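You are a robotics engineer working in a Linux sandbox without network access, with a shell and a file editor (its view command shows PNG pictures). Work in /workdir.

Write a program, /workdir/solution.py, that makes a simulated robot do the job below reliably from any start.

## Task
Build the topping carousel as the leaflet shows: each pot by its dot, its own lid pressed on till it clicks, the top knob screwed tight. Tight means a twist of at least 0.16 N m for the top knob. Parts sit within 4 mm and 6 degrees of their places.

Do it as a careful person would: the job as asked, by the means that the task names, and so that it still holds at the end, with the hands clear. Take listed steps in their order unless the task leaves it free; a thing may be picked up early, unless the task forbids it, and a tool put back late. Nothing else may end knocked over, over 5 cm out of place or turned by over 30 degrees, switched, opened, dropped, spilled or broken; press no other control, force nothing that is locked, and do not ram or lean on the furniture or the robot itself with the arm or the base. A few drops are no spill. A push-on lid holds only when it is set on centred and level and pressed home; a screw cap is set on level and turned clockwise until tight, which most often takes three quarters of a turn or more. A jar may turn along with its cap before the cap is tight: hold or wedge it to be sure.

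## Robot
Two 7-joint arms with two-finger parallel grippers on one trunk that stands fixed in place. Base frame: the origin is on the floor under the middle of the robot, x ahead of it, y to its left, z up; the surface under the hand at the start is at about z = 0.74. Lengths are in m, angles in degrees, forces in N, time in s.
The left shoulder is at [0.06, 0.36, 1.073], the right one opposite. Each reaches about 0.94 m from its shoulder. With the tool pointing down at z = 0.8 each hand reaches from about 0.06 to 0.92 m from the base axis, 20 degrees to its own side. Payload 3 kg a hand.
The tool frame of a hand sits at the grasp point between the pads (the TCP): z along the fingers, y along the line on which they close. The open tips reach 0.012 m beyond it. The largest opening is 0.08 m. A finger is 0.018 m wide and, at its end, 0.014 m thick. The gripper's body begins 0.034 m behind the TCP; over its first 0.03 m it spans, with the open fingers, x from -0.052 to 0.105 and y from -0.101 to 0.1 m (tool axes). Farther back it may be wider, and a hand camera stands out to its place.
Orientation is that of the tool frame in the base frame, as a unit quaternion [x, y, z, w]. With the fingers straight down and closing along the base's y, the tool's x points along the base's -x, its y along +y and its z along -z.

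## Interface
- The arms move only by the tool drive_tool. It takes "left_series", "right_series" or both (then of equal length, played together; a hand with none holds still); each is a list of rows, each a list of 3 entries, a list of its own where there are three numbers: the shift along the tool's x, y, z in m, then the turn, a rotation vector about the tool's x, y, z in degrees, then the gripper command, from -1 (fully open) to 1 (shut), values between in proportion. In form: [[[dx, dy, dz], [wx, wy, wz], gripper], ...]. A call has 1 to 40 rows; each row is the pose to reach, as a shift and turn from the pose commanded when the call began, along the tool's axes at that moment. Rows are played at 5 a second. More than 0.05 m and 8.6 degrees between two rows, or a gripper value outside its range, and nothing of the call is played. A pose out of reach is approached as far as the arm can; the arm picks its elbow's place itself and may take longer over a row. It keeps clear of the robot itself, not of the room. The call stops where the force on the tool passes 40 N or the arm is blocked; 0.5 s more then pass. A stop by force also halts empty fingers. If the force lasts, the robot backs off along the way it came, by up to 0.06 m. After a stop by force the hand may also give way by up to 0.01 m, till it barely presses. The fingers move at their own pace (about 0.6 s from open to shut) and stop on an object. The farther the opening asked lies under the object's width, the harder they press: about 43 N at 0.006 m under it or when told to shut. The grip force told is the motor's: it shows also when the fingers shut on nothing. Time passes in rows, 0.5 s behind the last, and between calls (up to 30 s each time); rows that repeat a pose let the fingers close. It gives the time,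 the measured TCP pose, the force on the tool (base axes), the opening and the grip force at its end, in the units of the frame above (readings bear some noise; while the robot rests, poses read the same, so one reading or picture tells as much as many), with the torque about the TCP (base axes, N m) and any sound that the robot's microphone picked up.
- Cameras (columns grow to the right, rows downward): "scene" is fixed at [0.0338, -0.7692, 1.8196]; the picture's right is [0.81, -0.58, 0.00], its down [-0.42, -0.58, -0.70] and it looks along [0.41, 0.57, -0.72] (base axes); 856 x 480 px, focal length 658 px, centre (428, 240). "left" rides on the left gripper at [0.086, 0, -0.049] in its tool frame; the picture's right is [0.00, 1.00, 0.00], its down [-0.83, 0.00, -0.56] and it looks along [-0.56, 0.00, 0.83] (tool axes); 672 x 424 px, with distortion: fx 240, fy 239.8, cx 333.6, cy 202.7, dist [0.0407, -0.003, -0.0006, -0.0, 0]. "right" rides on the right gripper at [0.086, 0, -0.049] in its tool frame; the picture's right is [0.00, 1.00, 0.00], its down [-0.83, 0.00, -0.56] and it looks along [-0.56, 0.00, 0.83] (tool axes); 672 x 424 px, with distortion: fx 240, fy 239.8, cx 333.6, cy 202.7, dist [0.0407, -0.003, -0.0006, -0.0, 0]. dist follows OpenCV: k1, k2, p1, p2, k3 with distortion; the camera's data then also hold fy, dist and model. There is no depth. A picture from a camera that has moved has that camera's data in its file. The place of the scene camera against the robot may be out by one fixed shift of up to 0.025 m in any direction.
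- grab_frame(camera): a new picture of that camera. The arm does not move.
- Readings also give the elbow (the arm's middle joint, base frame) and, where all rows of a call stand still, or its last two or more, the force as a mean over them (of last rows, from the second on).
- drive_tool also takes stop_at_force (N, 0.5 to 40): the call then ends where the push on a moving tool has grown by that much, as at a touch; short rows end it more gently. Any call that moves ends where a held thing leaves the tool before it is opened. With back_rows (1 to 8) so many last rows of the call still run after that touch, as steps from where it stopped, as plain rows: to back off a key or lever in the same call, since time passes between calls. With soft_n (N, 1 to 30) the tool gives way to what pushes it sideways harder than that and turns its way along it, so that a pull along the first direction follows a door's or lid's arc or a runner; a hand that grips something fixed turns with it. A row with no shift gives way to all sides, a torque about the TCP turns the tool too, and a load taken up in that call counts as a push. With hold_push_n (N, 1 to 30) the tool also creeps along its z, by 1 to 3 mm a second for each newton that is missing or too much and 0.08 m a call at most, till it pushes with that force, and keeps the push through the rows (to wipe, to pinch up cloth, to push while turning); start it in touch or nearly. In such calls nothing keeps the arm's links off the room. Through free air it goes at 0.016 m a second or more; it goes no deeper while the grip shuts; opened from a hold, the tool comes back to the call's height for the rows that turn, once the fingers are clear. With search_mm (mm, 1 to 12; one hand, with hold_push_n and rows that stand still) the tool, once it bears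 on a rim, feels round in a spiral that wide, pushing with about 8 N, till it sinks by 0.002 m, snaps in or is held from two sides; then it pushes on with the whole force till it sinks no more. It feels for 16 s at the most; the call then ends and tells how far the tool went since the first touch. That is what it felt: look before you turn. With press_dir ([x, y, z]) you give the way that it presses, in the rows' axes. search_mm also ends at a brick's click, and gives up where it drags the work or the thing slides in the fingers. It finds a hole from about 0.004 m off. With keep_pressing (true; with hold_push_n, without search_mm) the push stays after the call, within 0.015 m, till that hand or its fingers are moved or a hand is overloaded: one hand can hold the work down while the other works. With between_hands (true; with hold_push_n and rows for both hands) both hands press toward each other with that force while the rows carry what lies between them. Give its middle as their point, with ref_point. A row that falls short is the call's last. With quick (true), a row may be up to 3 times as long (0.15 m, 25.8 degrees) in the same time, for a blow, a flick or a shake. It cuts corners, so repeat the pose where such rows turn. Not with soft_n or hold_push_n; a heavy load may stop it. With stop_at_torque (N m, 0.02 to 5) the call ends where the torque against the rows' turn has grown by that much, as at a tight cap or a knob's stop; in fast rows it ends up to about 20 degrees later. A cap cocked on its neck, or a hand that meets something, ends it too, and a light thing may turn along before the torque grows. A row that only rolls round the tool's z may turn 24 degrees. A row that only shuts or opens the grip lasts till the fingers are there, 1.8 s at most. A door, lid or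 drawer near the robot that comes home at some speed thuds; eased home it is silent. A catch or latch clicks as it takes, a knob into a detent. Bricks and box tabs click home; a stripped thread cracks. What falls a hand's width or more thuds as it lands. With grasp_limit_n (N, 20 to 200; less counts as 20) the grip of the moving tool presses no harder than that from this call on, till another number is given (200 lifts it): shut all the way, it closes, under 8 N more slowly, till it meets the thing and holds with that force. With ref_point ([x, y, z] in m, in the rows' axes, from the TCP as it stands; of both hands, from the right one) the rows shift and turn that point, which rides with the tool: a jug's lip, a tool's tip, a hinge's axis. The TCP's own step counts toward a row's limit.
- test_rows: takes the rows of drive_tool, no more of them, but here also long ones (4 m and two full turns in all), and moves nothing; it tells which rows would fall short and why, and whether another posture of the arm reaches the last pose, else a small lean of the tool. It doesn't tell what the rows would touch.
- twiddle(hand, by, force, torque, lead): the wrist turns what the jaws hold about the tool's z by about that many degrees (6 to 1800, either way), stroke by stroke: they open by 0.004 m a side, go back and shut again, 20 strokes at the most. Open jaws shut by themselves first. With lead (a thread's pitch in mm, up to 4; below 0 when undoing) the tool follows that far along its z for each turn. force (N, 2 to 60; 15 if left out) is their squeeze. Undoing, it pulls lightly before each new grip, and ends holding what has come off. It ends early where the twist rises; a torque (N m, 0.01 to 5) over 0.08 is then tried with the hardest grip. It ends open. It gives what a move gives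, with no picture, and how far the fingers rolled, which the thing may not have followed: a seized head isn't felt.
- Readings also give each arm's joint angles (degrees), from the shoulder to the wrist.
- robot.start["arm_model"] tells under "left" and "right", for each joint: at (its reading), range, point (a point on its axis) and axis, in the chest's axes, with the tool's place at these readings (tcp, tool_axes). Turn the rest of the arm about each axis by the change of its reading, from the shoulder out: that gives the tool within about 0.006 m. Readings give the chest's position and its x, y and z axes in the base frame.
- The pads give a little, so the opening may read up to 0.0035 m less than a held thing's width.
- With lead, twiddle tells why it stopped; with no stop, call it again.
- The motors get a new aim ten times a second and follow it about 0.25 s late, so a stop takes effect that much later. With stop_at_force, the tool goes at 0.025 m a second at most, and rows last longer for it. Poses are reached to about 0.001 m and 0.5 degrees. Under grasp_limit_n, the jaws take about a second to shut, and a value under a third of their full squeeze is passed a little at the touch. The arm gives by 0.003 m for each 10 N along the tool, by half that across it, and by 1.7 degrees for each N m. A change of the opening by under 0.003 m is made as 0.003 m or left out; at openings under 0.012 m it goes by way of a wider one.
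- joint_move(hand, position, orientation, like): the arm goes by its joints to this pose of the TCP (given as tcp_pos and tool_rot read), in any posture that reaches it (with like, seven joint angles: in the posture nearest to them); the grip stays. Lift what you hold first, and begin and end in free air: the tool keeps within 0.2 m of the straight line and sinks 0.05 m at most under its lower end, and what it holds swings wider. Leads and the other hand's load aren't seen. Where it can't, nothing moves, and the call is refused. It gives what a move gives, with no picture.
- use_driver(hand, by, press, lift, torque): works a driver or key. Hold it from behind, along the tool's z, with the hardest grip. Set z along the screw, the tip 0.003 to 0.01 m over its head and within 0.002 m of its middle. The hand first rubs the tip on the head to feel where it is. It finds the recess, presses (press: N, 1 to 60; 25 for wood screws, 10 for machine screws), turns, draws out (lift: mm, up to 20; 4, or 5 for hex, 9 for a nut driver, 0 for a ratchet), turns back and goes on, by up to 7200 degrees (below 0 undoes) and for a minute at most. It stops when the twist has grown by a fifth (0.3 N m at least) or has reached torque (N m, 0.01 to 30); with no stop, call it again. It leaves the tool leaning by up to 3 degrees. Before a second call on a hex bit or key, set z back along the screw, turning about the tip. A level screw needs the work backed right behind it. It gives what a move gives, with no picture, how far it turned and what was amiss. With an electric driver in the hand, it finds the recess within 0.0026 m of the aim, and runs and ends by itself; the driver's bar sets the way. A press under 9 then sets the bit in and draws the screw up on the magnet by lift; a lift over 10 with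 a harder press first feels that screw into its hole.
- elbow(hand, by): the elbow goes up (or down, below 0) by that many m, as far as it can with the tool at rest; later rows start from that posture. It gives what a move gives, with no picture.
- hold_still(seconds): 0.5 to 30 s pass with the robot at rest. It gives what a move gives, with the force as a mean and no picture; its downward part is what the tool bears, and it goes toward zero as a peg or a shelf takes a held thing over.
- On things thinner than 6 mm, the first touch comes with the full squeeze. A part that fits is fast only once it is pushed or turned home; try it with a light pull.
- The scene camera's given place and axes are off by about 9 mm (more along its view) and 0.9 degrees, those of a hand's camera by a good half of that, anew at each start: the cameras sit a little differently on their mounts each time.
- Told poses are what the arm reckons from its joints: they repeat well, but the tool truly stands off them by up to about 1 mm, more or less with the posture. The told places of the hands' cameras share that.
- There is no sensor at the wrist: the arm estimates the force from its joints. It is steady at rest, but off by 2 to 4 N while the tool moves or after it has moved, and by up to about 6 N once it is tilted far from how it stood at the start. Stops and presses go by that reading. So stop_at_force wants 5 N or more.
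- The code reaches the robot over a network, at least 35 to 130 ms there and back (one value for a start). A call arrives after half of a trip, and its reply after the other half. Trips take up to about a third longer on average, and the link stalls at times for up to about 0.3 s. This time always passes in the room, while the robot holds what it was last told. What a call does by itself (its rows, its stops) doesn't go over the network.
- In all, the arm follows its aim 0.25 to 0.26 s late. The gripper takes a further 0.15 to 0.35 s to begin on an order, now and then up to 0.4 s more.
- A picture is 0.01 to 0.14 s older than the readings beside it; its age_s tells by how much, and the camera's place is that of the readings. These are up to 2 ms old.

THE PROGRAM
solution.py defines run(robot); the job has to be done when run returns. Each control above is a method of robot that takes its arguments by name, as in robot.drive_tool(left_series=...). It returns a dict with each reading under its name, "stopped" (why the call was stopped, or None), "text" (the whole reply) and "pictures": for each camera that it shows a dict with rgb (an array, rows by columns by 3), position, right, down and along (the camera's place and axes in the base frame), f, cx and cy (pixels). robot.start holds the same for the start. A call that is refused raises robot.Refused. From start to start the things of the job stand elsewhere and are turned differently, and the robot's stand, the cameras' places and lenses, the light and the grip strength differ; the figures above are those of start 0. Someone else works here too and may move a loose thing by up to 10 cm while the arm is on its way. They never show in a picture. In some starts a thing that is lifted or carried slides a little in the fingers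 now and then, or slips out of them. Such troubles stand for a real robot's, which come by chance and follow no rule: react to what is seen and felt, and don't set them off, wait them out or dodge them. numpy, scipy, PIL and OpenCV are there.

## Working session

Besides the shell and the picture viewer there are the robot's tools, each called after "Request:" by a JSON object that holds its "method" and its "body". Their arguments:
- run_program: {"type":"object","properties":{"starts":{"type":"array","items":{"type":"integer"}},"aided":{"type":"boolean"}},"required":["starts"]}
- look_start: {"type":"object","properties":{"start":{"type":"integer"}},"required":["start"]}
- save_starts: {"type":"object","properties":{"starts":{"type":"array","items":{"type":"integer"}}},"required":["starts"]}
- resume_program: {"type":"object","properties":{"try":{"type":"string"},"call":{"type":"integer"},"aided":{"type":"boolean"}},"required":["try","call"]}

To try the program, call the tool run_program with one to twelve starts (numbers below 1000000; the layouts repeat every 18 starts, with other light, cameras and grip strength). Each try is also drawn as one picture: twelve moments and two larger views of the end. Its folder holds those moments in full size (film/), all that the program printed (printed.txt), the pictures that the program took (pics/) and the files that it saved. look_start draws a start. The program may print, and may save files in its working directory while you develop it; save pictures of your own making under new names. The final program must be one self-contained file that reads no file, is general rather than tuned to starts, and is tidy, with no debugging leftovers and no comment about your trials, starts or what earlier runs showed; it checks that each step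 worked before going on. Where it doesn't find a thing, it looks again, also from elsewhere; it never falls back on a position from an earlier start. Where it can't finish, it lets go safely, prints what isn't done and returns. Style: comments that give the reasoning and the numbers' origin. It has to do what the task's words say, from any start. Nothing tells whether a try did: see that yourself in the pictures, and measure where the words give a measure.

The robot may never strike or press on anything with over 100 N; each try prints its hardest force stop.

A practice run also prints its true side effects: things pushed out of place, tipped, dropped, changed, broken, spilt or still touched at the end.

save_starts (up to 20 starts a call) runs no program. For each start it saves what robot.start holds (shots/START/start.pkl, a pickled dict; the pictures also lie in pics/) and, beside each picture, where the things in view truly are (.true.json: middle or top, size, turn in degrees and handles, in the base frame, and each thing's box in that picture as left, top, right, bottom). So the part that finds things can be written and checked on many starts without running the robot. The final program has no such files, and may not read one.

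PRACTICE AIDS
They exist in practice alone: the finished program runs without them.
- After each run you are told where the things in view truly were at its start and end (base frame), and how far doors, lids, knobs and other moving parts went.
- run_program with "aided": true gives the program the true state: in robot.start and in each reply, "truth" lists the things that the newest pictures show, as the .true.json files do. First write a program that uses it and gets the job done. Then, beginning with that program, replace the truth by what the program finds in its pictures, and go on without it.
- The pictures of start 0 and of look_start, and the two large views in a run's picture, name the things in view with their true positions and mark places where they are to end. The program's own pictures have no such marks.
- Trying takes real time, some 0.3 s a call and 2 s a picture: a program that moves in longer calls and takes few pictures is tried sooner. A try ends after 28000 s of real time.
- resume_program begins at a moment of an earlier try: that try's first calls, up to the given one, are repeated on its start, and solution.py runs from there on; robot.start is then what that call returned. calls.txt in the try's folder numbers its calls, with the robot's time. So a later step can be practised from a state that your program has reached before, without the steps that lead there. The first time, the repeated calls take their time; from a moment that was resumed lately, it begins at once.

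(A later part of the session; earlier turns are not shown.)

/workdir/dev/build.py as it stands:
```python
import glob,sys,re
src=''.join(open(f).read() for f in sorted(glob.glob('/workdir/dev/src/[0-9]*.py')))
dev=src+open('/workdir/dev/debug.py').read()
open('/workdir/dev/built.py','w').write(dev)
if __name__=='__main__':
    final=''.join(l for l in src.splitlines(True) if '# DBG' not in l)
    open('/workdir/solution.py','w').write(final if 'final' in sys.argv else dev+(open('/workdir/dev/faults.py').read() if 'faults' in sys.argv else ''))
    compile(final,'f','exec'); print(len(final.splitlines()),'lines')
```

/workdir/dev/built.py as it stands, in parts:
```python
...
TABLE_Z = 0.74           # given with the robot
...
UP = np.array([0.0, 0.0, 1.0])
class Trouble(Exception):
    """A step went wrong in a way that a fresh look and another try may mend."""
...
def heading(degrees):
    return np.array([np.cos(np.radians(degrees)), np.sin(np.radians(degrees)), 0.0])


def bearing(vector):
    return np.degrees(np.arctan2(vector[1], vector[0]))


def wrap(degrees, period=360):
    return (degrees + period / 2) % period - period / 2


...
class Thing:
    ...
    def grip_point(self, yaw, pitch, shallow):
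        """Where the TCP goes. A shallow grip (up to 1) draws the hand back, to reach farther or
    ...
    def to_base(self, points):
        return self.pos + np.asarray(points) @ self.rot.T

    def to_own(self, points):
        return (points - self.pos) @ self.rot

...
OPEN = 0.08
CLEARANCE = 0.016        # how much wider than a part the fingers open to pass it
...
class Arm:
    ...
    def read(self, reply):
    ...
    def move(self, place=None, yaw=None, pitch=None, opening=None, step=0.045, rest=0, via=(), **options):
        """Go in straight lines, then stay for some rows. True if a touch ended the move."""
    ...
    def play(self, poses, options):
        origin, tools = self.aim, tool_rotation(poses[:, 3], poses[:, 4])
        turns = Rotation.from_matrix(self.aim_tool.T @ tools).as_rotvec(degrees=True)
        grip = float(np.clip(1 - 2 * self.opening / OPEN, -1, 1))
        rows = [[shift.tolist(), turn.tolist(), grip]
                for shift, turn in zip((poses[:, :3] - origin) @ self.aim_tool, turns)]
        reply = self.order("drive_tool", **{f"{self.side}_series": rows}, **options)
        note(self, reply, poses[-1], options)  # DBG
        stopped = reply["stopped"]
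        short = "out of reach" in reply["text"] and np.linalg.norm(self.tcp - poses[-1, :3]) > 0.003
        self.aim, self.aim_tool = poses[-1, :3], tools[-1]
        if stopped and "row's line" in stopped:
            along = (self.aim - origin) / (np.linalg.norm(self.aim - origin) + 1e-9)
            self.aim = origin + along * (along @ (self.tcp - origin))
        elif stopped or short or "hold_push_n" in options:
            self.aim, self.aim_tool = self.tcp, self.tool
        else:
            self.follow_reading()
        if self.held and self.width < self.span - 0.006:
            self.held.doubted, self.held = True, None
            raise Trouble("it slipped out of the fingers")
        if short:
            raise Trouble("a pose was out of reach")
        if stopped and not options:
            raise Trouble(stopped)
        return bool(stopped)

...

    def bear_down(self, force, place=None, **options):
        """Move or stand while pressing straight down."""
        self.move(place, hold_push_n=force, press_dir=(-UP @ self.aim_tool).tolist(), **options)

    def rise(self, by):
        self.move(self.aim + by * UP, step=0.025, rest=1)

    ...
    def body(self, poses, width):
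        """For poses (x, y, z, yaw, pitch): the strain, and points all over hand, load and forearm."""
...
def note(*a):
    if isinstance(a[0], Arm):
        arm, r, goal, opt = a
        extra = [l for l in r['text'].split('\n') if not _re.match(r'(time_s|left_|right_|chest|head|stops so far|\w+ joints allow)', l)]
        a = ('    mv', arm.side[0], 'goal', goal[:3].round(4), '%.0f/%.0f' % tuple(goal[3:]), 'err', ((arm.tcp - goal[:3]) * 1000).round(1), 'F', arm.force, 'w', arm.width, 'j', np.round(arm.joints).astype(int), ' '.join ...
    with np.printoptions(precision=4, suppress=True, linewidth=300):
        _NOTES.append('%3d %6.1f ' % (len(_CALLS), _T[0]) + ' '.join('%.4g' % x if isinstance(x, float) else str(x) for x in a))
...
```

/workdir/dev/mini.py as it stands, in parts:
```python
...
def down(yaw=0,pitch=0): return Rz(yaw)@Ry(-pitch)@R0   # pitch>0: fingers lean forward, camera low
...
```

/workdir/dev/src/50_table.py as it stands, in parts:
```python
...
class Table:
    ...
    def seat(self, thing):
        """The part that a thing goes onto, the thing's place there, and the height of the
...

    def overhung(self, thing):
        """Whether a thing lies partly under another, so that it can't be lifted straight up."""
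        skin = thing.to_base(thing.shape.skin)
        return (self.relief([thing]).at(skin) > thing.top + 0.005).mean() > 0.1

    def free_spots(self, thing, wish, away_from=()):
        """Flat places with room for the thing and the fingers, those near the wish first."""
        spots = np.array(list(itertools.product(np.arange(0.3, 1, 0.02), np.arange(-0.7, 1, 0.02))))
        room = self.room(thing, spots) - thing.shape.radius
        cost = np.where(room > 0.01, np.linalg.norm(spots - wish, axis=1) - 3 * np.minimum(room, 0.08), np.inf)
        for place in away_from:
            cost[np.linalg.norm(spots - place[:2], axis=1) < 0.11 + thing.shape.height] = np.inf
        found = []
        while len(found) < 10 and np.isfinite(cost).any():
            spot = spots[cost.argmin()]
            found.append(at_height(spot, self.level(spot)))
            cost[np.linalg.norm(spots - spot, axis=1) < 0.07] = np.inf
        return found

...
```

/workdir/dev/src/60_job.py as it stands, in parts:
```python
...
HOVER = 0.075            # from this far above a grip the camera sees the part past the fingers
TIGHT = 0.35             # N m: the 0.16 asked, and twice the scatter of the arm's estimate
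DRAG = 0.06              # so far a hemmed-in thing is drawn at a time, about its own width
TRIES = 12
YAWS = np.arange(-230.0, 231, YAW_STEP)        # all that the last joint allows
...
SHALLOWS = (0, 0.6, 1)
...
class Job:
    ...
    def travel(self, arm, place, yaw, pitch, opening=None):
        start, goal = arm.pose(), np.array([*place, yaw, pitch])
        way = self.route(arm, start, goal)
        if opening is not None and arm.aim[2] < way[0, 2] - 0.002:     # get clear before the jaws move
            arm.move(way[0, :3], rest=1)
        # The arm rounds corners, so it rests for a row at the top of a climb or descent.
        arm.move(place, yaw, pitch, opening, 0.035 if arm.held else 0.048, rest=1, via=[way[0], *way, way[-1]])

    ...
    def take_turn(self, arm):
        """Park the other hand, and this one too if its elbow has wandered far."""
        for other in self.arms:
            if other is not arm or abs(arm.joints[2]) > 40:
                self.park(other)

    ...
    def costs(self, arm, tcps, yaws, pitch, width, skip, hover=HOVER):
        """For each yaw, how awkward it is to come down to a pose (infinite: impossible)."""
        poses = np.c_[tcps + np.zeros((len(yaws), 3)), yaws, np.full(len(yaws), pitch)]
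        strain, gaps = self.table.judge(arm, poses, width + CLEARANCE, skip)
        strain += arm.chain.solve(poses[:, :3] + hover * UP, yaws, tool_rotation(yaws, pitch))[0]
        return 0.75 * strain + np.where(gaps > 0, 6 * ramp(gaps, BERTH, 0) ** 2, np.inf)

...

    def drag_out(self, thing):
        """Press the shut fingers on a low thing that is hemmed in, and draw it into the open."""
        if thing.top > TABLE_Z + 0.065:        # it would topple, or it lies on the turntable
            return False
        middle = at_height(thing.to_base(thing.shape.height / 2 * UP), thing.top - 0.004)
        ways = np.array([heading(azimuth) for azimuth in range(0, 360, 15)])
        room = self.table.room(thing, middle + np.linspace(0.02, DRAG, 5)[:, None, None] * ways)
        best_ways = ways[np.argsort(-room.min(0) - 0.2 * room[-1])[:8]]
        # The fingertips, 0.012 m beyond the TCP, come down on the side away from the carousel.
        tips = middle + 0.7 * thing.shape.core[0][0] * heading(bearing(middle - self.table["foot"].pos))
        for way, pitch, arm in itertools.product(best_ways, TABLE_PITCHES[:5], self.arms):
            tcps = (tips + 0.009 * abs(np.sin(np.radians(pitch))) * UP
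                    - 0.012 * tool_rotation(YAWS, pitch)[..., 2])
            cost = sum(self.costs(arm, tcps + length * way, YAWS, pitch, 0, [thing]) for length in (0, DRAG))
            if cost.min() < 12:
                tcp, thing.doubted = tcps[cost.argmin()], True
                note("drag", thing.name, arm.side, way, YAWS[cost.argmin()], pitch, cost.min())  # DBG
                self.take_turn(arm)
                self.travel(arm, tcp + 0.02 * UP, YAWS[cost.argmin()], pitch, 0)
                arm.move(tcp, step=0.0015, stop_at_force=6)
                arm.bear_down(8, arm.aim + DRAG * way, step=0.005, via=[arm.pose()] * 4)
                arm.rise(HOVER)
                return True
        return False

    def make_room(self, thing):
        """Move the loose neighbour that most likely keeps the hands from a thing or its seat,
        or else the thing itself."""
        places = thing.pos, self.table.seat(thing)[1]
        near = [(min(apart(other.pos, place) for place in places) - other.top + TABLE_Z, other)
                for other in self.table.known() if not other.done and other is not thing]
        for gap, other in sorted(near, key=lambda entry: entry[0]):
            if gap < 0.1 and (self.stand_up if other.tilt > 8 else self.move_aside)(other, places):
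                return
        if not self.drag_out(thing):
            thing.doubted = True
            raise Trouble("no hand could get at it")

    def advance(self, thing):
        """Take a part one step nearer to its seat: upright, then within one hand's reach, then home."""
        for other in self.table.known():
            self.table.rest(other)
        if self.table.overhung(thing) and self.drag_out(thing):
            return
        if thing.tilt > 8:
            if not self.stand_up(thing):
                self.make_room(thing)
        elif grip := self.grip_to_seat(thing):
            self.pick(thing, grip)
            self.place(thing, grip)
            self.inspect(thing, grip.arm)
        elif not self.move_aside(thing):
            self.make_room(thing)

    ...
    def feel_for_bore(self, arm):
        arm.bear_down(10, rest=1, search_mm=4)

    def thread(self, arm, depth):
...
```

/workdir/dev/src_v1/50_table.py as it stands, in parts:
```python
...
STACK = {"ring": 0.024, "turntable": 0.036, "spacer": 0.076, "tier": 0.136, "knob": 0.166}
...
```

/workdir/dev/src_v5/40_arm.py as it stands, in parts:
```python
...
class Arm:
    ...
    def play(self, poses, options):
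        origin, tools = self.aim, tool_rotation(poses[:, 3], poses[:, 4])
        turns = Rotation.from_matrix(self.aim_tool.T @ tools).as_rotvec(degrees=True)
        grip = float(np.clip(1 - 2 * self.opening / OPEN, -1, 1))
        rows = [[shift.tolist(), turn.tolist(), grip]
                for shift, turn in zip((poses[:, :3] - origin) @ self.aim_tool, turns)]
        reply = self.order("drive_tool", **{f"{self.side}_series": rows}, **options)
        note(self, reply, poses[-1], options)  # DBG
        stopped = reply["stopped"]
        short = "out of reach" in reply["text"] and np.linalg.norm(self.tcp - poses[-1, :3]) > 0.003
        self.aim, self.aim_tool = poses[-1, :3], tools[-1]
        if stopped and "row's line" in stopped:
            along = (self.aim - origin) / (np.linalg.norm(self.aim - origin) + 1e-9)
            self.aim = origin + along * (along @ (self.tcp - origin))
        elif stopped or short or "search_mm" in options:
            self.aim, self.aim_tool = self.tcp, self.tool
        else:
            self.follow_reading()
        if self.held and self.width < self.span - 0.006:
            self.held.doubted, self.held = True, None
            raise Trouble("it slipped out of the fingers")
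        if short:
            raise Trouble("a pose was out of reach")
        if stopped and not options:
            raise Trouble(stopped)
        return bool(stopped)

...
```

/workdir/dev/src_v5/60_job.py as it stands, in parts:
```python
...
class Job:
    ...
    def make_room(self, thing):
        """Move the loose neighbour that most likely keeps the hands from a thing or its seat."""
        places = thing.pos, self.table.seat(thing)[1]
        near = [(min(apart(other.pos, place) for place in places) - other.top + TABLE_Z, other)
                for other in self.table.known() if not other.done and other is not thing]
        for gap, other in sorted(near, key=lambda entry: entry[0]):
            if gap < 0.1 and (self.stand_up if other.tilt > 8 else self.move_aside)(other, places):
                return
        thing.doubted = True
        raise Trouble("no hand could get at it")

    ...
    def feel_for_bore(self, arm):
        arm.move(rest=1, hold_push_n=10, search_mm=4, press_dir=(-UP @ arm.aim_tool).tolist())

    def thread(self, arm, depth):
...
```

```bash
cd /workdir; cat > /tmp/e1.py <<'EOF'
import sys,re; sys.path.insert(0,'/workdir/dev'); from sub import sub
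s=open('/workdir/dev/src/60_job.py').read()
old=s[s.index('    def drag_out(self, thing):'):s.index('    def make_room(self, thing):')]
sub(6, old, '''    def pull_out(self, thing):
        """Draw a thing from under the turntable. The hand comes down outside the rim, and leans
        so that its open fingers can slide in below it."""
        turntable, options = self.table["turntable"], []
        out = PULL * heading(bearing(thing.pos - turntable.pos))
        for arm, pitch, shallow in itertools.product(self.arms, (22, -20, -35, -48), SHALLOWS):
            tcps = thing.grip_point(YAWS, pitch, shallow)
            points = arm.body(np.c_[tcps, YAWS, np.full(len(YAWS), pitch)], OPEN)[1]
            cost = (self.costs(arm, tcps, YAWS, pitch, OPEN - CLEARANCE, [thing, turntable])
                    + self.costs(arm, tcps + out, YAWS, pitch, OPEN - CLEARANCE, [thing]) + 2 * shallow)
            across = abs(wrap(YAWS - bearing(out), 180)) < 12
            cost[~across | self.table.meets_turntable(points).any(1)] = np.inf
            options.append((cost.min(), arm, tcps[cost.argmin()], YAWS[cost.argmin()], pitch))
        cost, arm, tcp, yaw, pitch = min(options, key=lambda entry: entry[0])
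        note("pull", thing.name, cost, arm.side, yaw, pitch)  # DBG
        if np.isinf(cost):
            return False
        thing.doubted = True
        self.take_turn(arm)
        self.travel(arm, tcp + out + HOVER * UP, yaw, pitch, OPEN)
        if not (arm.move(tcp + out, step=0.005, stop_at_force=7) or arm.move(tcp, step=0.005, stop_at_force=7)):
            arm.move(opening=0, rest=3)
            arm.move(tcp + out + 0.002 * UP, step=0.005, stop_at_force=15)
            arm.move(opening=OPEN, rest=3)
        arm.move(tcp + out, step=0.01)
        arm.rise(HOVER)
        return True

''')
sub(6, '''        """Move the loose neighbour that most likely keeps the hands from a thing or its seat,
        or else the thing itself."""''', '''        """Move the loose neighbour that most likely keeps the hands from a thing or its seat."""''')
sub(6, '''        if not self.drag_out(thing):
            thing.doubted = True
            raise Trouble("no hand could get at it")
''', '''        thing.doubted = True
        raise Trouble("no hand could get at it")
''')
sub(6, "self.table.overhung(thing) and self.drag_out(thing)", "self.table.overhung(thing) and self.pull_out(thing)")
sub(6, '''DRAG = 0.06              # so far a hemmed-in thing is drawn at a time, about its own width
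''', '''PULL = 0.055             # a lid's width: so far a thing is drawn from under the turntable
''')
sub(6, """        arm.bear_down(10, rest=1, search_mm=4)
""", """        arm.move(rest=1, hold_push_n=10, search_mm=4, press_dir=(-UP @ arm.aim_tool).tolist())
""")
sub(4, """    def bear_down(self, force, place=None, **options):
        \"\"\"Move or stand while pressing straight down.\"\"\"
        self.move(place, hold_push_n=force, press_dir=(-UP @ self.aim_tool).tolist(), **options)

""", "")
sub(4, '''elif stopped or short or "hold_push_n" in options:''', '''elif stopped or short or "search_mm" in options:''')
s=open('/workdir/dev/src/50_table.py').read()
old=s[s.index('    def overhung(self, thing):'):s.index('    def free_spots(')]
sub(5, old, '''    def meets_turntable(self, points):
        """Which points lie in the turntable's disc, or within 0.003 m of it."""
        own = self["turntable"].to_own(points)
        radius, thickness = self["turntable"].shape.profile[1] + 0.003
        return (np.hypot(own[..., 0], own[..., 1]) < radius) & (own[..., 2] > -0.003) & (own[..., 2] < thickness)

    def overhung(self, thing):
        """Whether a thing reaches under the turntable, so that it can't be lifted straight up."""
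        skin, underside = thing.to_base(thing.shape.skin), TABLE_Z + STACK["turntable"]
        below = skin[skin[:, 2] < underside - 0.005]
        return self["turntable"].done and self.meets_turntable(below * [1, 1, 0] + underside * UP).any()

''')
EOF
python3 /tmp/e1.py; python3 dev/build.py faults; cat dev/g5.py; ls runs/036_start47/ep* runs/036_start49/ep*; grep -n "CLEARANCE =\|OPEN =" dev/src/*
```

```text
1958 lines
from bench import *
for pat in sys.argv[1:]:
    f=files([pat])[0]; st,tb,views,tr=load(f); th=tb[st['name']]; th.pos,th.rot=st['old']
    R=Replay(os.path.dirname(f)); job=Job(R); job.table=tb; built._NOTES.clear()
    def stop(arm): raise End
    job.take_turn=stop; t0=time.time()
    try: print(pat,tb.overhung(th),job.drag_out(th))
    except End: print(pat,tb.overhung(th),built._NOTES,time.time()-t0)
runs/036_start47/ep_169.pkl
runs/036_start47/ep_181.pkl
runs/036_start47/ep_239.pkl
runs/036_start47/ep_251.pkl
runs/036_start47/ep_265.pkl
runs/036_start47/ep_278.pkl
runs/036_start47/ep_290.pkl
runs/036_start47/ep_304.pkl
runs/036_start47/ep_316.pkl
runs/036_start47/ep_330.pkl
runs/036_start47/ep_342.pkl
runs/036_start47/ep_356.pkl
runs/036_start47/ep_368.pkl
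runs/036_start47/ep_382.pkl
runs/036_start49/ep_175.pkl
runs/036_start49/ep_187.pkl
runs/036_start49/ep_201.pkl
runs/036_start49/ep_213.pkl
runs/036_start49/ep_270.pkl
runs/036_start49/ep_282.pkl
runs/036_start49/ep_296.pkl
runs/036_start49/ep_308.pkl
runs/036_start49/ep_322.pkl
runs/036_start49/ep_334.pkl
runs/036_start49/ep_348.pkl
runs/036_start49/ep_360.pkl
runs/036_start49/ep_374.pkl
runs/036_start49/ep_386.pkl
runs/036_start49/ep_400.pkl
runs/036_start49/ep_412.pkl
dev/src/30_vision.py:3:OPEN = 0.08
dev/src/30_vision.py:4:CLEARANCE = 0.016        # how much wider than a part the fingers open to pass it
```

```bash
cd /workdir/dev; sed -i 's/job.drag_out/job.pull_out/; s/try: print(pat,tb.overhung(th),job.pull_out(th))/try: print(pat,tb.overhung(th),job.pull_out(th),built._NOTES)/' g5.py; grep -n "def files" -A5 bench.py; OMP_NUM_THREADS=1 python3 g5.py 036_start47/ep_169 036_start47/ep_239 036_start49/ep_175 036_start49/ep_270 2>&1 | tail
```

```text
22:def files(pats):
23-    return [f for f in sorted(glob.glob('/workdir/dev/eps/*.pkl'))+sorted(glob.glob('/workdir/runs/*/ep_*.pkl')) if not pats or any(a in f for a in pats)]
24-def label(f): return f.replace('/workdir/','').replace('dev/eps/','').replace('runs/','').replace('/ep','').replace('.pkl','').replace('start','s')
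25-def one(f):
26-    st,tb,views,tr=load(f); th=tb[st['name']]; p,r=st['old']
27-    o=th.put(p,r) if p is not None else None
036_start47/ep_169 True ['  0    0.0 pull yellow lid 0 right 180 -48'] 2.929804563522339
036_start47/ep_239 True ['  0    0.0 pull orange lid 1.69 right 180 -48'] 2.7477502822875977
036_start49/ep_175 True ['  0    0.0 pull yellow lid 0 right 180 -48'] 2.8251097202301025
036_start49/ep_270 True ['  0    0.0 pull orange lid 1.959 right 180 -48'] 2.720817804336548
```

Request:
{"method": "run_program", "body": {"starts": [47,49], "aided": true}}

```text
start 47: the program ran to its end; ended at 1505 s after 545 calls; force stops 0; side effects: none; picture: runs/037_start47/film.png
truly, at the start (base frame, m): marble foot middle [0.661, 0.179, 0.829], turned 125.0 degrees; bearing ring middle [0.55, 0.691, 0.746], turned -165.0 degrees; turntable middle [0.606, 0.458, 0.764], turned -90.0 degrees; salsa pot middle [0.603, -0.094, 0.765], turned -90.0 degrees; sour cream pot middle [0.71, -0.021, 0.765], turned 115.0 degrees; guacamole pot middle [0.393, 0.013, 0.761], turned 4.0 degrees; cheese dip pot middle [0.685, -0.094, 0.765], turned -90.0 degrees; pickled onion pot middle [0.603, -0.012, 0.765], turned -90.0 degrees; sweet corn pot middle [0.521, -0.094, 0.765], turned -90.0 degrees; spacer column middle [0.736, 0.721, 0.77], turned 151.0 degrees; bottle tier middle [0.773, 0.44, 0.759], turned -90.0 degrees; red sauce bottle middle [0.772, -0.252, 0.789], turned -176.0 degrees; green sauce bottle middle [0.913, -0.091, 0.785], turned -47.0 degrees; red lid middle [0.51, -0.356, 0.747], turned -81.0 degrees; white lid middle [0.603, -0.176, 0.751], turned -90.0 degrees; green lid middle [0.693, -0.261, 0.751], turned 59.0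 degrees
truly, at the end (base frame, m): turntable middle [0.661, 0.179, 0.796], turned -93.0 degrees; salsa pot middle [0.656, 0.093, 0.802], turned -93.0 degrees; sour cream pot middle [0.733, 0.132, 0.802], turned 111.0 degrees; cheese dip pot middle [0.666, 0.265, 0.802], turned -62.0 degrees; pickled onion pot middle [0.588, 0.227, 0.802], turned -91.0 degrees; sweet corn pot middle [0.584, 0.141, 0.802], turned -33.0 degrees; spacer column middle [0.661, 0.179, 0.846], turned 153.0 degrees; bottle tier middle [0.661, 0.179, 0.89], turned -94.0 degrees; red sauce bottle middle [0.665, 0.233, 0.925], turned 180.0 degrees; green sauce bottle middle [0.656, 0.124, 0.925], turned 12.0 degrees; red lid middle [0.656, 0.093, 0.82], turned -81.0 degrees; white lid middle [0.733, 0.132, 0.82], turned -179.0 degrees; green lid middle [0.739, 0.219, 0.82], turned 89.0 degrees; orange lid middle [0.666, 0.265, 0.82], turned 149.0 degrees; purple lid middle [0.588, 0.227, 0.82], turned -91.0 degrees; yellow lid middle [0.584, 0.141, 0.82], turned -13.0 degrees
green bottle: it does not lie in the fingers as it should
The carousel is built.

start 49: the program ran to its end; ended at 1435 s after 516 calls; force stops 0; side effects: none; picture: runs/037_start49/film.png
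truly, at the start (base frame, m): marble foot middle [0.657, 0.184, 0.829], turned -70.0 degrees; bearing ring middle [0.816, 0.598, 0.75], turned -90.0 degrees; turntable middle [0.656, 0.458, 0.764], turned -90.0 degrees; salsa pot middle [0.653, -0.094, 0.765], turned -90.0 degrees; sour cream pot middle [0.746, 0.004, 0.765], turned -117.0 degrees; guacamole pot middle [0.382, 0.069, 0.761], turned -45.0 degrees; cheese dip pot middle [0.735, -0.094, 0.765], turned -90.0 degrees; pickled onion pot middle [0.653, -0.012, 0.765], turned -90.0 degrees; sweet corn pot middle [0.571, -0.094, 0.765], turned -90.0 degrees; spacer column middle [0.413, 0.531, 0.77], turned -12.0 degrees; bottle tier middle [0.823, 0.44, 0.759], turned -90.0 degrees; red sauce bottle middle [0.572, -0.027, 0.789], turned -161.0 degrees; green sauce bottle middle [0.811, -0.07, 0.789], turned 123.0 degrees; red lid middle [0.438, -0.359, 0.747], turned 178.0 degrees; white lid middle [0.653, -0.176, 0.751], turned -90.0 degrees; green lid middle [0.809, -0.248, 0.751], turned -90.0 degrees
truly, at the end (base frame, m): turntable middle [0.657, 0.184, 0.796], turned -95.0 degrees; sour cream pot middle [0.729, 0.135, 0.802], turned -122.0 degrees; guacamole pot middle [0.736, 0.222, 0.802], turned -48.0 degrees; cheese dip pot middle [0.664, 0.27, 0.802], turned 145.0 degrees; pickled onion pot middle [0.586, 0.233, 0.802], turned -175.0 degrees; sweet corn pot middle [0.578, 0.148, 0.802], turned -24.0 degrees; bottle tier middle [0.657, 0.184, 0.89], turned -95.0 degrees; red sauce bottle middle [0.662, 0.239, 0.925], turned -161.0 degrees; green sauce bottle middle [0.651, 0.13, 0.925], turned 122.0 degrees; red lid middle [0.648, 0.098, 0.82], turned -132.0 degrees; white lid middle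 [0.729, 0.135, 0.82], turned 176.0 degrees; green lid middle [0.736, 0.222, 0.82], turned -88.0 degrees; orange lid middle [0.664, 0.27, 0.82], turned -172.0 degrees; purple lid middle [0.586, 0.233, 0.82], turned -133.0 degrees; yellow lid middle [0.578, 0.148, 0.82], turned -119.0 degrees; top knob middle [0.657, 0.184, 0.921], turned 45.0 degrees
The carousel is built.
```

```bash
cd /workdir; for r in 47 49; do grep -n "pull\|TUCK\|TROUBLE" runs/037_start$r/notes.txt | cut -c1-200; done;  awk '/ pull /{c=9} c&&c--' runs/037_start47/notes.txt | cut -c1-200 | head -40
```

```text
460:161  345.9 TUCKED yellow lid
495:169  370.0 pull yellow lid 0 right 180 -48
619:235  538.9 TUCKED orange lid
656:243  559.6 pull orange lid 1.69 right 180 -48
812:331  791.4 TUCKED white lid
848:339  812.9 pull white lid 0 right 170 -48
1022:437 1059.1 TUCKED knob
1058:444 1072.4 pull knob 1.69 right 180 -48
1156:494 1372.4 TROUBLE green bottle it does not lie in the fingers as it should
465:167  375.5 TUCKED yellow lid
500:175  399.7 pull yellow lid 0 right 180 -48
625:242  571.0 TUCKED orange lid
662:250  591.7 pull orange lid 1.959 right 180 -48
811:331  803.9 TUCKED white lid
847:339  825.9 pull white lid 0 right 170 -48
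1017:435 1065.0 TUCKED knob
1055:443 1089.4 pull knob 1.69 right 170 -48
169  370.0 pull yellow lid 0 right 180 -48
169  370.0 route left cost 0.67 top 1.150 low 1.017 aside 0.00 n 26
170  381.9     mv l goal [0.3613 0.4238 1.1334] -28/-2 err [-0.   0.2 -0.2] F [-1.1 -1.   0. ] w 0.08 j [-36 -48  19 149  12  80 -53]  
171  383.9     mv l goal [0.33 0.47 1.15] 0/0 err [ 0.  -0.2 -0.3] F [-0.6 -1.   1. ] w 0.08 j [-45 -52  17 149  13  83 -37]  
172  385.3 straighten left [-22.8, -49.8, 0.5, 149.4, 0.3, 80.5, -22.4]
172  385.3 route right cost 1.43 top 1.150 low 0.844 aside 0.00 n 31
173  392.2     mv r goal [ 0.4278 -0.0406  0.9391] 120/-34 err [ 0.1 -0.5 -0.8] F [-0.4 -0.8  0. ] w 0.0795 j [ 11  11  41 129 -43  65 -41]  
174  395.9     mv r goal [0.4697 0.1778 0.8337] 180/-48 err [ 0.4 -0.1 -0.3] F [-0.3 -0.4 -1.1] w 0.0795 j [ 29  44  34 106 -98  56 -52]  
175  399.5     mv r goal [0.4697 0.1778 0.7587] 180/-48 err [ 0.3 -0.2  0.4] F [-0.5 -0.6 -1.7] w 0.0795 j [  33   52   30  101 -104   56  -47] stop_at_f=7 
243  559.6 pull orange lid 1.69 right 180 -48
243  559.6 route left cost 0.67 top 1.150 low 1.017 aside 0.00 n 26
244  571.0     mv l goal [0.3612 0.4241 1.1334] -28/-2 err [-0.5  0.3 -0.8] F [ 0.  -1.2 -1.3] w 0.08 j [-19 -46   6 149   3  78 -43]  
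245  573.0     mv l goal [0.33 0.47 1.15] 0/0 err [ 0.   0.4 -0.9] F [-0.4 -1.5 -0.5] w 0.08 j [-29 -50   5 150   4  80 -27]  
245  573.0 route right cost 1.44 top 1.150 low 0.847 aside 0.00 n 31
246  580.4     mv r goal [ 0.4315 -0.0386  0.941 ] 120/-34 err [-0.2 -0.6  0.7] F [-0.8  0.6 -0.7] w 0.08 j [ 11  11  41 128 -42  65 -42]  
247  584.1     mv r goal [0.475  0.1805 0.8365] 180/-48 err [ 0.   0.2 -0.2] F [-0.3 -0.9 -2.2] w 0.08 j [ 30  43  33 105 -98  56 -53]  
248  587.6     mv r goal [0.475  0.1805 0.7615] 180/-48 err [-0.3  0.6  0. ] F [ 0.2 -0.1 -2. ] w 0.08 j [  33   53   30  100 -104   56  -48] stop_at_f=7 
249  590.6     mv r goal [0.53   0.1799 0.7615] 180/-48 err [ 0.6  0.  -0.5] F [-1.3  0.4 -2.1] w 0.08 j [  31   56   28   94 -104   52  -53] stop_at_f=7 
339  812.9 pull white lid 0 right 170 -48
339  812.9 route left cost 0.66 top 1.150 low 1.017 aside 0.00 n 26
340  824.2     mv l goal [0.3605 0.4239 1.1334] -28/-2 err [-0.   0.8  0. ] F [ 0.  -0.6 -1.5] w 0.0797 j [-35 -48  19 149  12  80 -52]  
341  826.1     mv l goal [0.33 0.47 1.15] 0/0 err [ 0.3  0.6 -0.4] F [ 1.2 -1.3 -1.3] w 0.0797 j [-45 -52  16 149  13  82 -36]  
342  827.5 straighten left [-22.7, -49.9, 0.4, 149.5, 0.3, 80.5, -22.4]
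342  827.5 route right cost 1.43 top 1.150 low 0.845 aside 0.00 n 29
343  834.7     mv r goal [ 0.4288 -0.0035  0.9241] 123/-36 err [ 0.2 -0.5  0. ] F [-0.1  0.6 -0.7] w 0.0797 j [ 15  18  41 123 -48  70 -38]  
344  838.0     mv r goal [0.4617 0.1786 0.8337] 170/-48 err [1.  0.2 0.5] F [ 0.  -1.  -2.4] w 0.0797 j [ 33  45  34 103 -90  64 -50]  
345  841.7     mv r goal [0.4617 0.1786 0.7587] 170/-48 err [ 0.3  0.7 -0.3] F [-0.8 -0.2 -0.8] w 0.0797 j [ 36  54  30  98 -96  63 -45] stop_at_f=7 
444 1072.4 pull knob 1.69 right 180 -48
444 1072.4 route left cost 0.67 top 1.150 low 1.017 aside 0.00 n 26
445 1087.6     mv l goal [0.3612 0.424  1.1334] -28/-2 err [ 0.2  0.1 -0.7] F [-1.1 -1.3 -0.9] w 0.0795 j [ 20 -50 -24 148 -19  82 -19]  
446 1089.5     mv l goal [0.33 0.47 1.15] 0/0 err [ 0.1  0.3 -0.3] F [ 0.3 -1.4 -1.6] w 0.0795 j [ 10 -55 -23 149 -18  84  -2]  
447 1091.2 straighten left [-22.7, -50.1, 0.5, 149.6, 0.3, 80.4, -22.4]
447 1091.2 route right cost 1.43 top 1.150 low 0.847 aside 0.00 n 31
448 1097.3     mv r goal [ 0.4306 -0.0416  0.9414] 120/-34 err [ 0.7 -0.1  0.2] F [-0.7 -0.8 -0.8] w 0.0795 j [ 11  10  41 129 -43  65 -42]  
449 1100.3     mv r goal [0.4737 0.1762 0.8371] 180/-48 err [ 0.3 -0.3  0.4] F [-1.1 -2.2 -1.6] w 0.0795 j [ 30  43  33 106 -98  55 -53]  
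450 1104.0     mv r goal [0.4737 0.1762 0.7621] 180/-48 err [0.4 0.4 0.2] F [-0.1 -1.9 -1.1] w 0.0795 j [  32   52   30  101 -104   56  -47] stop_at_f=7 
```

```bash
cd /workdir; cp -r dev/src dev/src_v6; cat dev/src/30_vision.py
```

```text
# ---------------------------------------------------------------------------- the hand

OPEN = 0.08
CLEARANCE = 0.016        # how much wider than a part the fingers open to pass it


def finger_boxes(width):
    """Both fingers as boxes (x, y, z from; x, y, z to): pad, slanted middle and root."""
    one = np.array([(-0.0095, 0, -0.006, 0.0095, 0.0145, 0.012),
                    (-0.0105, 0, -0.014, 0.0105, 0.020, -0.006),
                    (-0.0105, 0.008, -0.034, 0.0105, 0.025, -0.014)])
    one[:, [1, 4]] += width / 2
    return np.vstack([one, one[:, [0, 4, 2, 3, 1, 5]] * [1, -1, 1, 1, -1, 1]])


# Palm, the block opposite the camera, the camera on its stick, and the wrist.
BODY_BOXES = np.array([(-0.032, -0.102, -0.1, 0.032, 0.102, -0.034),
                       (-0.054, -0.045, -0.13, 0.0, 0.045, -0.044),
                       (0.072, -0.026, -0.09, 0.112, 0.026, -0.034),
                       (0.0, -0.02, -0.115, 0.1, 0.02, -0.08),
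                       (-0.05, -0.05, -0.27, 0.05, 0.05, -0.1)])


def corners(box):
    return np.array(list(itertools.product(*box.reshape(2, 3).T)))


def surface(boxes, spacing):
    """Points all over the faces of some boxes."""
    points = []
    for box in boxes:
        lines = [np.linspace(a, b, int((b - a) / spacing) + 2) for a, b in box.reshape(2, 3).T]
        grid = np.stack(np.meshgrid(*lines), -1).reshape(-1, 3)
        points.append(grid[((grid == box[:3]) | (grid == box[3:])).any(1)])
    return np.vstack(points)


# The points lie close enough for the spindle not to slip between them.
BODY = surface(BODY_BOXES, 0.012)
# From the wrist's middle, with y along the sixth joint's axis and z towards the elbow.
FOREARM = surface(np.array([(-0.055, -0.12, -0.04, 0.055, 0.12, 0.2),
                            (-0.06, -0.08, 0.2, 0.06, 0.08, 0.32)]), 0.014)
HALF_BALL = np.array([np.cos(drop) * heading(azimuth) - np.sin(drop) * UP
                      for drop in np.radians([0, 30, 60, 85]) for azimuth in range(0, 360, 30)])


# ---------------------------------------------------------------------------- seeing

# Hue (degrees), least saturation and least brightness of each colour after white balance.
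# The ranges take in both a pot and its filling.
HUES = {"red": (-12, 11, 0.55, 0.2), "orange": (17, 35, 0.66, 0.5),
        "yellow": (41, 58, 0.55, 0.5), "green": (66, 150, 0.35, 0.12),
        "purple": (-105, -24, 0.27, 0.2), "brass": (30, 52, 0.55, 0.25),
        "wood": (27, 42, 0.42, 0.35)}
SEEN = 0.25              # edges match by 0.3 to 0.9 on a part, and by less than this beside it
TABLE_TINT = np.array([1.12, 1.0, 0.82])       # the table's colour when marble shows neutral


def faint_slope(brightness):
    """The slope, in grey levels a pixel, of an edge that counts by half. The cameras' grain
    makes about 1 and the wood's figure up to 3 in full light; in shadow, all edges are fainter."""
    return np.clip(1 + 0.04 * brightness, 2, 5)


class Camera:
    """What is learnt about a hand camera: its true seat on the mount and its tint."""

    def __init__(self, picture, tcp, tool):
        eye, axes = self.told(picture)
        self.eye_in_tool, self.axes_in_tool = (eye - tcp) @ tool, tool.T @ axes
        self.forget()

    def forget(self):
        self.shift, self.turn, self.gain = np.zeros(3), np.eye(3), np.ones(3)
        self.doubt = 0.01                      # how far the seat may still be off

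    def balance(self, views):
        """Set the white balance from the strip of table in front of the trays."""
        floor = Floor(views)
        strip = (floor.x > 0.3) & (floor.x < 0.48) & (abs(floor.y - 0.15) < 0.45)
        laid = [floor.seen(view, view.image, TABLE_Z) for view in views]
        colour = np.median(np.vstack([image[strip & (weight > 0.5)] for image, weight in laid]), 0)
        self.gain = TABLE_TINT / (colour / colour[1])
        for view in views:
            view.refresh()

    @staticmethod
    def told(picture):
        axes = np.column_stack([picture["right"], picture["down"], picture["along"]])
        return np.array(picture["position"], float), Rotation.from_matrix(axes).as_matrix()


class View:
    """A picture with the camera's place and the pose of the hand that took it."""

    def __init__(self, picture, camera, width):
        self.camera, self.width = camera, width
        self.told_eye, self.told_axes = camera.told(picture)
        self.tool = self.told_axes @ camera.axes_in_tool.T
        self.tcp = self.told_eye - self.tool @ camera.eye_in_tool
        self.focal = np.array([picture["f"], picture.get("fy", picture["f"])])
        self.centre = np.array([picture["cx"], picture["cy"]])
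        self.lens = np.array(picture.get("dist", np.zeros(5)), float)
        self.image = cv2.GaussianBlur(picture["rgb"].astype(np.float32), (0, 0), 0.7)
        self.tensor = None
        self.refresh()

    def refresh(self):
        """Take over the camera's latest calibration."""
        self.eye = self.told_eye + self.told_axes @ self.camera.shift
        self.axes = self.told_axes @ self.camera.turn
        self.paints = {}
        # The fingers, and the palm's rounded edge as it shows at the picture's border.
        self.hand = (np.vstack([finger_boxes(self.width), (-0.03, -0.1, -0.04, 0.012, 0.1, -0.034)])
                     + self.camera.doubt * np.array([-1, -1, -1, 1, 1, 1]))
        self.free = np.ones(self.image.shape[:2], np.uint8)
        for box in self.hand:
            outline = self.project(self.tcp + corners(box) @ self.tool.T)
            cv2.fillConvexPoly(self.free, cv2.convexHull(outline.round().astype(np.int32)), 0)

    def project(self, points):
        local = (points - self.eye) @ self.axes
        depth = np.maximum(local[..., 2], 1e-3)
        x, y = np.clip(local[..., 0] / depth, -3, 3), np.clip(local[..., 1] / depth, -3, 3)
        k1, k2, p1, p2, k3 = self.lens
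        r2 = x * x + y * y
        bounded = np.minimum(r2, 4)            # the lens formula folds back far outside the frame
        scale = 1 + bounded * (k1 + bounded * (k2 + bounded * k3))
        return np.stack([x * scale + 2 * p1 * x * y + p2 * (r2 + 2 * x * x),
                         y * scale + 2 * p2 * x * y + p1 * (r2 + 2 * y * y)],
                        -1) * self.focal + self.centre

    @staticmethod
    def sample(image, pixels, mode=cv2.INTER_LINEAR):
        grid = pixels.reshape(pixels.shape[0], -1, 2).astype(np.float32)
        values = cv2.remap(image, grid, None, mode)
        return values.reshape(pixels.shape[:-1] + image.shape[2:])

    def sees(self, points):
        """Which points lie in the frame and not behind the hand."""
        pixels = self.project(points)
        framed = ((pixels > 4) & (pixels < np.array(self.free.shape[::-1]) - 5)).all(1)
        eye, ray = (self.eye - self.tcp) @ self.tool, (points - self.eye) @ self.tool
        walls = (self.hand.reshape(-1, 2, 3) - eye) / (ray[:, None, None] + 1e-12)
        enters, leaves = walls.min(2).max(2), walls.max(2).min(2)
        return framed & ~((enters < np.minimum(leaves, 1)) & (leaves > 0)).any(1)

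    def paint(self, colour):
        """How well each pixel matches a named colour, from 0 to 1."""
        if not self.paints:
            balanced = self.image * self.camera.gain.astype(np.float32)
            hue, saturation, value = cv2.split(cv2.cvtColor(balanced, cv2.COLOR_RGB2HSV))
            # The cameras set their exposure themselves: brightness counts against the picture's.
            self.paints["hsv"] = wrap(hue), saturation, value / np.median(value[::4, ::4])
        if colour not in self.paints:
            hue, saturation, value = self.paints["hsv"]
            if colour == "black":              # 0.2 to 0.35 on the black parts, 0.3 to 0.45 on a tray
                match = ramp(value, 0.7, 0.25) * ramp(saturation, 0.6, 0.4)
            elif colour == "white":
                match = ramp(saturation, 0.22, 0.13) * ramp(value, 0.6, 0.9)
            else:
                low, high, strong, bright = HUES[colour]
                match = (ramp(hue, low - 6, low) * ramp(hue, high + 6, high)
                         * ramp(saturation, strong - 0.12, strong) * ramp(value, bright / 2, bright))
            self.paints[colour] = match.astype(np.float32)
        return self.paints[colour]

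    def normals(self, points, tangents):
        pixels = self.project(points)
        along = self.project(points + 1e-4 * tangents) - pixels
        along /= np.linalg.norm(along, axis=1)[:, None] + 1e-12
        return pixels, along, along[:, ::-1] * [1, -1]

    def find_edges(self, points, tangents, reach):
        """For each model point, how many pixels away the nearest clear edge runs."""
        pixels, along, normal = self.normals(points, tangents)
        steps = np.arange(-reach - 1, reach + 1.01, 0.5)
        probes = (pixels[:, None, None] + normal[:, None, None] * steps[:, None, None]
                  + along[:, None, None] * np.array([[-1.2], [0], [1.2]]))
        colours = self.sample(self.image, probes, cv2.INTER_CUBIC).mean(2)
        slope = np.linalg.norm(colours[:, 2:] - colours[:, :-2], axis=2)
        before, here, after, steps = slope[:, :-2], slope[:, 1:-1], slope[:, 2:], steps[2:-2]
        merit = np.where((here >= before) & (here >= after), here, 0) * np.exp(-(steps / reach) ** 2)
        best = np.arange(len(points)), merit.argmax(1)
        bend = np.minimum(before[best] - 2 * here[best] + after[best], -1e-6)
        offset = steps[best[1]] + np.clip(0.25 * (before[best] - after[best]) / bend, -0.5, 0.5)
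        return offset, normal, ramp(here[best] / faint_slope(colours.mean((1, 2))), 0.4, 1.4) * (merit[best] > 0)

    def edge_match(self, points, tangents, shifts):
        """How well the picture's edges run along the model's, summed, at each shift."""
        if self.tensor is None:
            soft = cv2.GaussianBlur(self.image, (0, 0), 0.7)
            gx, gy = (cv2.Sobel(soft, cv2.CV_32F, *order, scale=0.125) for order in ((1, 0), (0, 1)))
            tensor = np.stack([(gx * gx - gy * gy).sum(2), 2 * (gx * gy).sum(2)], -1)
            self.tensor = tensor / ((gx * gx + gy * gy).sum(2) + faint_slope(soft.mean(2)) ** 2)[..., None]
        normal = self.normals(points, tangents)[2]
        doubled = np.c_[normal[:, 0] ** 2 - normal[:, 1] ** 2, 2 * normal.prod(1)]
        return (self.sample(self.tensor, self.project(points + shifts[:, None])) * doubled).sum((1, 2))


def adjust(views, things, slack, others=(), reaches=(4, 2.5, 1.5, 1.5), camera=None, yaw=0):
    """Move things until their outlines lie on the edges of the pictures.

    slack says how far they are expected to be off: along and about x, y and z, with these
    axes turned by yaw. If a camera is named, its seat on the mount is fitted as well.
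    """
    spread = np.r_[slack[:3], np.radians(slack[3:])] + 1e-7
    frame = np.kron(np.eye(2), about_z(yaw))
    seat = np.diag([0.008 ** -2] * 3 + [np.radians(1) ** -2] * 3)   # as the description gives it
    stiffness = block_diag(*[frame @ np.diag(spread ** -2) @ frame.T] * len(things),
                           *[seat] * bool(camera))
    moved = np.zeros(len(stiffness))
    for reach in reaches:
        blocks = []
        for view, (index, thing) in itertools.product(views, enumerate(things)):
            points, tangents = thing.outline(view, others)
            if len(points) < 8:
                continue
            offset, normal, weight = view.find_edges(points, tangents, reach)
            probes = view.project(points[:, None] + 1e-5 * np.vstack([np.zeros(3), np.eye(3)]))
            pull = np.einsum("nij,nj->ni", probes[:, 1:] - probes[:, :1], normal) / 1e-5
            slopes, columns = np.c_[pull, np.cross(points - thing.pos, pull)], 6 * index + np.arange(6)
            if camera:
                slopes = np.c_[slopes, -pull @ view.told_axes,
                               -np.cross(points - view.eye, pull) @ view.axes]
                columns = np.r_[columns, len(moved) - 6 + np.arange(6)]
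            blocks.append((columns, slopes, offset, weight))
        step = np.zeros(len(moved))
        for _ in range(6):                     # reweighting lets stray edges drop out
            system, load = stiffness.copy(), -stiffness @ moved
            for columns, slopes, offset, weight in blocks:
                miss = (offset - slopes @ step[columns]) / (0.4 * reach)
                weighted = slopes.T * weight / (1 + miss ** 2) ** 2
                system[np.ix_(columns, columns)] += weighted @ slopes
                load[columns] += weighted @ offset
            step = np.linalg.solve(system, load)
        moved += step
        for thing, change in zip(things, step.reshape(-1, 6)):
            thing.pos = thing.pos + change[:3]
            thing.rot = Rotation.from_rotvec(change[3:]).as_matrix() @ thing.rot
        if camera:
            camera.shift = camera.shift + step[-6:-3]
            camera.turn = camera.turn @ Rotation.from_rotvec(step[-3:]).as_matrix()
            for view in views:
                view.refresh()


def align(views, thing, span, others=(), turns=(0,), lifts=(0,), step=0.002):
    """Put a thing where, within span, its outline best meets edges, and tell how well it does."""
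    line = np.arange(-span, span + 1e-6, step)
    shifts = np.array(list(itertools.product(line, line, lifts)))
    start, best = thing.rot, (-np.inf, np.zeros(3), thing.rot)
    for turn in turns:
        thing.rot = about_z(turn) @ start
        total, count = np.zeros(len(shifts)), 0
        for view in views:
            points, tangents = thing.outline(view, others)
            if len(points) >= 8:
                every = 1 + len(points) // 160
                total += view.edge_match(points[::every], tangents[::every], shifts)
                count += len(points[::every])
        # Where the pictures can't decide, the present estimate wins.
        score = (total / (count + 10) - 0.03 * np.linalg.norm(shifts, axis=1) / span
                 - 0.001 * abs(turn))
        if score.max() > best[0]:
            best = score.max(), shifts[score.argmax()], thing.rot
    thing.pos, thing.rot = thing.pos + best[1], best[2]
    return best[0]


def evidence(views, thing, others=(), ballast=15):
    """How well a thing's edges and its colour show where it is thought to be (each 0 to 1).

    A few points alone prove nothing, so some more, the ballast, count as missed.
    """
    edges, colours = [0.0, ballast], [0.0, 3.0]
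    discs = np.vstack([circle(radius * part, z)[::2, :3] for radius, z in thing.shape.core
                       for part in (0.55, 0.9)])
    for view in views:
        points, tangents = thing.outline(view, others)
        if len(points) >= 8:
            match = view.edge_match(points, tangents, np.zeros((1, 3)))
            edges = np.add(edges, [match[0], len(points)])
        points = thing.to_base(discs)
        points = points[view.sees(points) & thing.in_the_open(points, view, others)]
        if len(points):
            match = view.sample(view.paint(thing.colour), view.project(points))
            colours = np.add(colours, [match.sum(), len(match)])
    return edges[0] / edges[1], colours[0] / colours[1]


def snugness(views, thing, others):
    """The share of a fitted outline that has an edge within a pixel. A wrong pose on the right
    blob has edges running near its outline too, but two or three pixels off."""
    hits, count = 0.0, 15
    for view in views:
        points, tangents = thing.outline(view, others)
        if len(points) >= 8:
            offset, _, weight = view.find_edges(points, tangents, 2.5)
            hits, count = hits + weight @ np.exp(-offset ** 2), count + len(points)
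    return hits / count


def shows_other_face(view, lid, others):
    """Whether a close view shows that a lid lies the other way round than was thought.

    Only its open face has an inner edge. That matches by 0.75 or more, a closed face by under 0.2.
    """
    eye = lid.to_own(view.eye)
    edge = circle(0.024, lid.shape.height * (eye[2] > 0))
    points, tangents = lid.to_base(edge[:, :3]), edge[:, 3:] @ lid.rot.T
    shown = view.sees(points) & lid.in_the_open(points, view, others)
    if shown.mean() < 0.5 or abs(eye[2]) < 0.4 * np.linalg.norm(eye):      # too little of it shows
        return False
    match = view.edge_match(points[shown], tangents[shown], np.zeros((1, 3)))[0] / shown.sum()
    note("face", lid.name, "eye %.2f match %.2f" % (eye[2] / np.linalg.norm(eye), match))  # DBG
    return (match > 0.45) == (eye[2] > 0)


class Floor:
    """Pictures laid onto a grid over the part of the table that the arms can reach."""

    STEP = 0.004

    def __init__(self, views):
        self.views, self.pixels = views, {}
        self.x, self.y = np.meshgrid(np.arange(0.2, 1.06, self.STEP),
                                     np.arange(-0.75, 1.1, self.STEP), indexing="ij")
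        self.points = np.stack([self.x, self.y], -1)

    def seen(self, view, image, z):
        """A picture laid onto the level z, and where it has anything to tell."""
        if (view, z) not in self.pixels:
            pixels = view.project(np.stack([self.x, self.y, z + 0 * self.x], -1))
            # Flatter than some 35 degrees, things hide one another too much.
            steep = ramp(np.hypot(self.x - view.eye[0], self.y - view.eye[1]) / (view.eye[2] - z), 1.5, 0.8)
            weight = view.sample(view.free, pixels) * steep
            self.pixels[view, z] = pixels.astype(np.float32), weight.astype(np.float32)
        pixels, weight = self.pixels[view, z]
        return view.sample(image, pixels), weight

    def mean(self, images, z):
        maps = [self.seen(view, image, z) for view, image in zip(self.views, images)]
        return sum(m * weight for m, weight in maps) / (sum(weight for _, weight in maps) + 0.1)

    def stencil(self, reach, yaw):
        """For the cells round a middle one, how far they lie from it along and across a yaw."""
        line = np.arange(-int(reach / self.STEP), int(reach / self.STEP) + 1) * self.STEP
        return abs(np.tensordot(about_z(-yaw)[:2, :2], np.meshgrid(line, line, indexing="ij"), 1))

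    def smooth(self, values, radius, half_length=0.0, yaw=0.0):
        """The mean over a disc, or over a bar with round ends."""
        along, across = self.stencil(radius + half_length, yaw)
        kernel = np.hypot(np.maximum(along - half_length, 0), across) <= radius
        return cv2.filter2D(values, -1, np.float32(kernel / kernel.sum()))

    def framed(self, values, size, yaw):
        """By how much the values just inside a rectangle's border pass those just outside it."""
        along, across = self.stencil(0.65 * max(size), yaw)
        out = np.maximum(along - size[0] / 2, across - size[1] / 2) / 0.006
        kernel = -out * np.exp(-out ** 2 / 2)
        return cv2.filter2D(values, -1, np.float32(kernel / kernel[kernel > 0].sum()))

    def near(self, place, radius):
        return np.hypot(self.x - place[0], self.y - place[1]) < radius

    def peaks(self, scores, count, spacing=0.03, least=0.05):
        """The best places in a stack of score maps, each with its map's number."""
        score, found = np.max(scores, 0), []
        while len(found) < count and score.max() > least:
            best = np.unravel_index(score.argmax(), score.shape)
            found.append((self.points[best], np.argmax([layer[best] for layer in scores])))
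            score[self.near(self.points[best], spacing)] = 0
        return found

    def standing(self, thing, allowed):
        """Places and yaws where the views show the thing's colour through its whole
        height, and not all round it."""
        paints = [view.paint(thing.colour) for view in self.views]
        cuts = [(radius, self.mean(paints, TABLE_Z + TRAY_FLOOR / 2 + z)) for radius, z in thing.shape.core]
        half_length, yaws = (TIER_WELL, range(0, 180, 15)) if thing.kind == "tier" else (0, [0])
        scores = []
        for yaw in yaws:
            inside = [self.smooth(cut, radius, half_length, yaw) for radius, cut in cuts]
            round_about = self.smooth(cuts[-1][1], cuts[-1][0] + 0.025, half_length, yaw)
            scores.append(allowed * ((np.mean(inside, 0) + np.min(inside, 0)) / 2 - 0.7 * round_about))
        # Every shadow on a tray looks black, so the black parts need more candidates.
        count = 24 if thing.colour == "black" else 8
        return [(place, yaws[layer]) for place, layer in self.peaks(scores, count)]

    def blobs(self, thing, others, heights):
        """Places, not far above the given heights, where the views agree on a patch of the
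        thing's colour that no other thing accounts for. Those near its last place come first."""
        paints = [view.paint(thing.colour).copy() for view in self.views]
        for (view, paint), other in itertools.product(zip(self.views, paints), others):
            for piece in other.shape.pieces * (other.colour == thing.colour):
                outline = view.project(other.to_base(piece)).round().astype(np.int32)
                cv2.fillConvexPoly(paint, cv2.convexHull(outline), 0)
        radius, support = 0.8 * thing.shape.core[0][0], cv2.dilate(heights, np.ones((13, 13)))
        levels, scores = np.arange(TABLE_Z + 0.012, SPINDLE_TIP + 0.02, 0.01), []
        likely = 1 if thing.pos is None else 1 + 2 * self.near(thing.pos, 0.15)
        for z in levels:
            cut = self.mean(paints, z)
            scores.append((self.smooth(cut, radius) - 0.7 * self.smooth(cut, radius + 0.03))
                          * (z > heights) * (z < support + 0.04) * likely)
        return [at_height(place, levels[layer]) for place, layer in self.peaks(scores, 6)]


class Relief:
    """A map of heights in cells of 2 mm, to keep the hands clear of things."""

    STEP, CORNER, SIZE = 0.002, np.array([0.1, -0.9]), (560, 1100)

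    def __init__(self, heights):
        self.heights = np.full(self.SIZE, heights, np.float32)

    @classmethod
    def cells(cls, points):
        return np.clip(((points[..., :2] - cls.CORNER) / cls.STEP).round().astype(np.int32),
                       0, np.subtract(cls.SIZE, 1))

    def at(self, points):
        return self.heights[tuple(np.moveaxis(self.cells(points), -1, 0))]

    def draw(self, points, z):
        """Set the height under a convex body."""
        cv2.fillConvexPoly(self.heights, cv2.convexHull(np.int32(self.cells(points)[:, ::-1])), float(z))

    def widened(self, margin):
        size = 2 * round(margin / self.STEP) + 1
        return Relief(cv2.dilate(self.heights, cv2.getStructuringElement(cv2.MORPH_ELLIPSE, (size, size))))
```

```bash
cd /workdir; python3 dev/build.py final; awk 'length>110' solution.py | wc -l; awk 'length>100' solution.py | wc -l; awk 'length>120' solution.py | wc -l; python3 -m pyflakes solution.py 2>&1 | head; python3 - <<'EOF'
import re,collections
s=open('/workdir/solution.py').read()
names=re.findall(r'^\s*(?:def|class) (\w+)',s,re.M)+re.findall(r'^([A-Z_]+(?:, [A-Z_]+)*) =',s,re.M)
for n in names:
    for m in n.split(', '):
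        if len(re.findall(r'\b%s\b'%m,s))<2: print('unused',m)
EOF
python3 dev/build.py
```

```text
1958 lines
17
90
2
python3.13: No module named pyflakes
unused __getitem__
1958 lines
```

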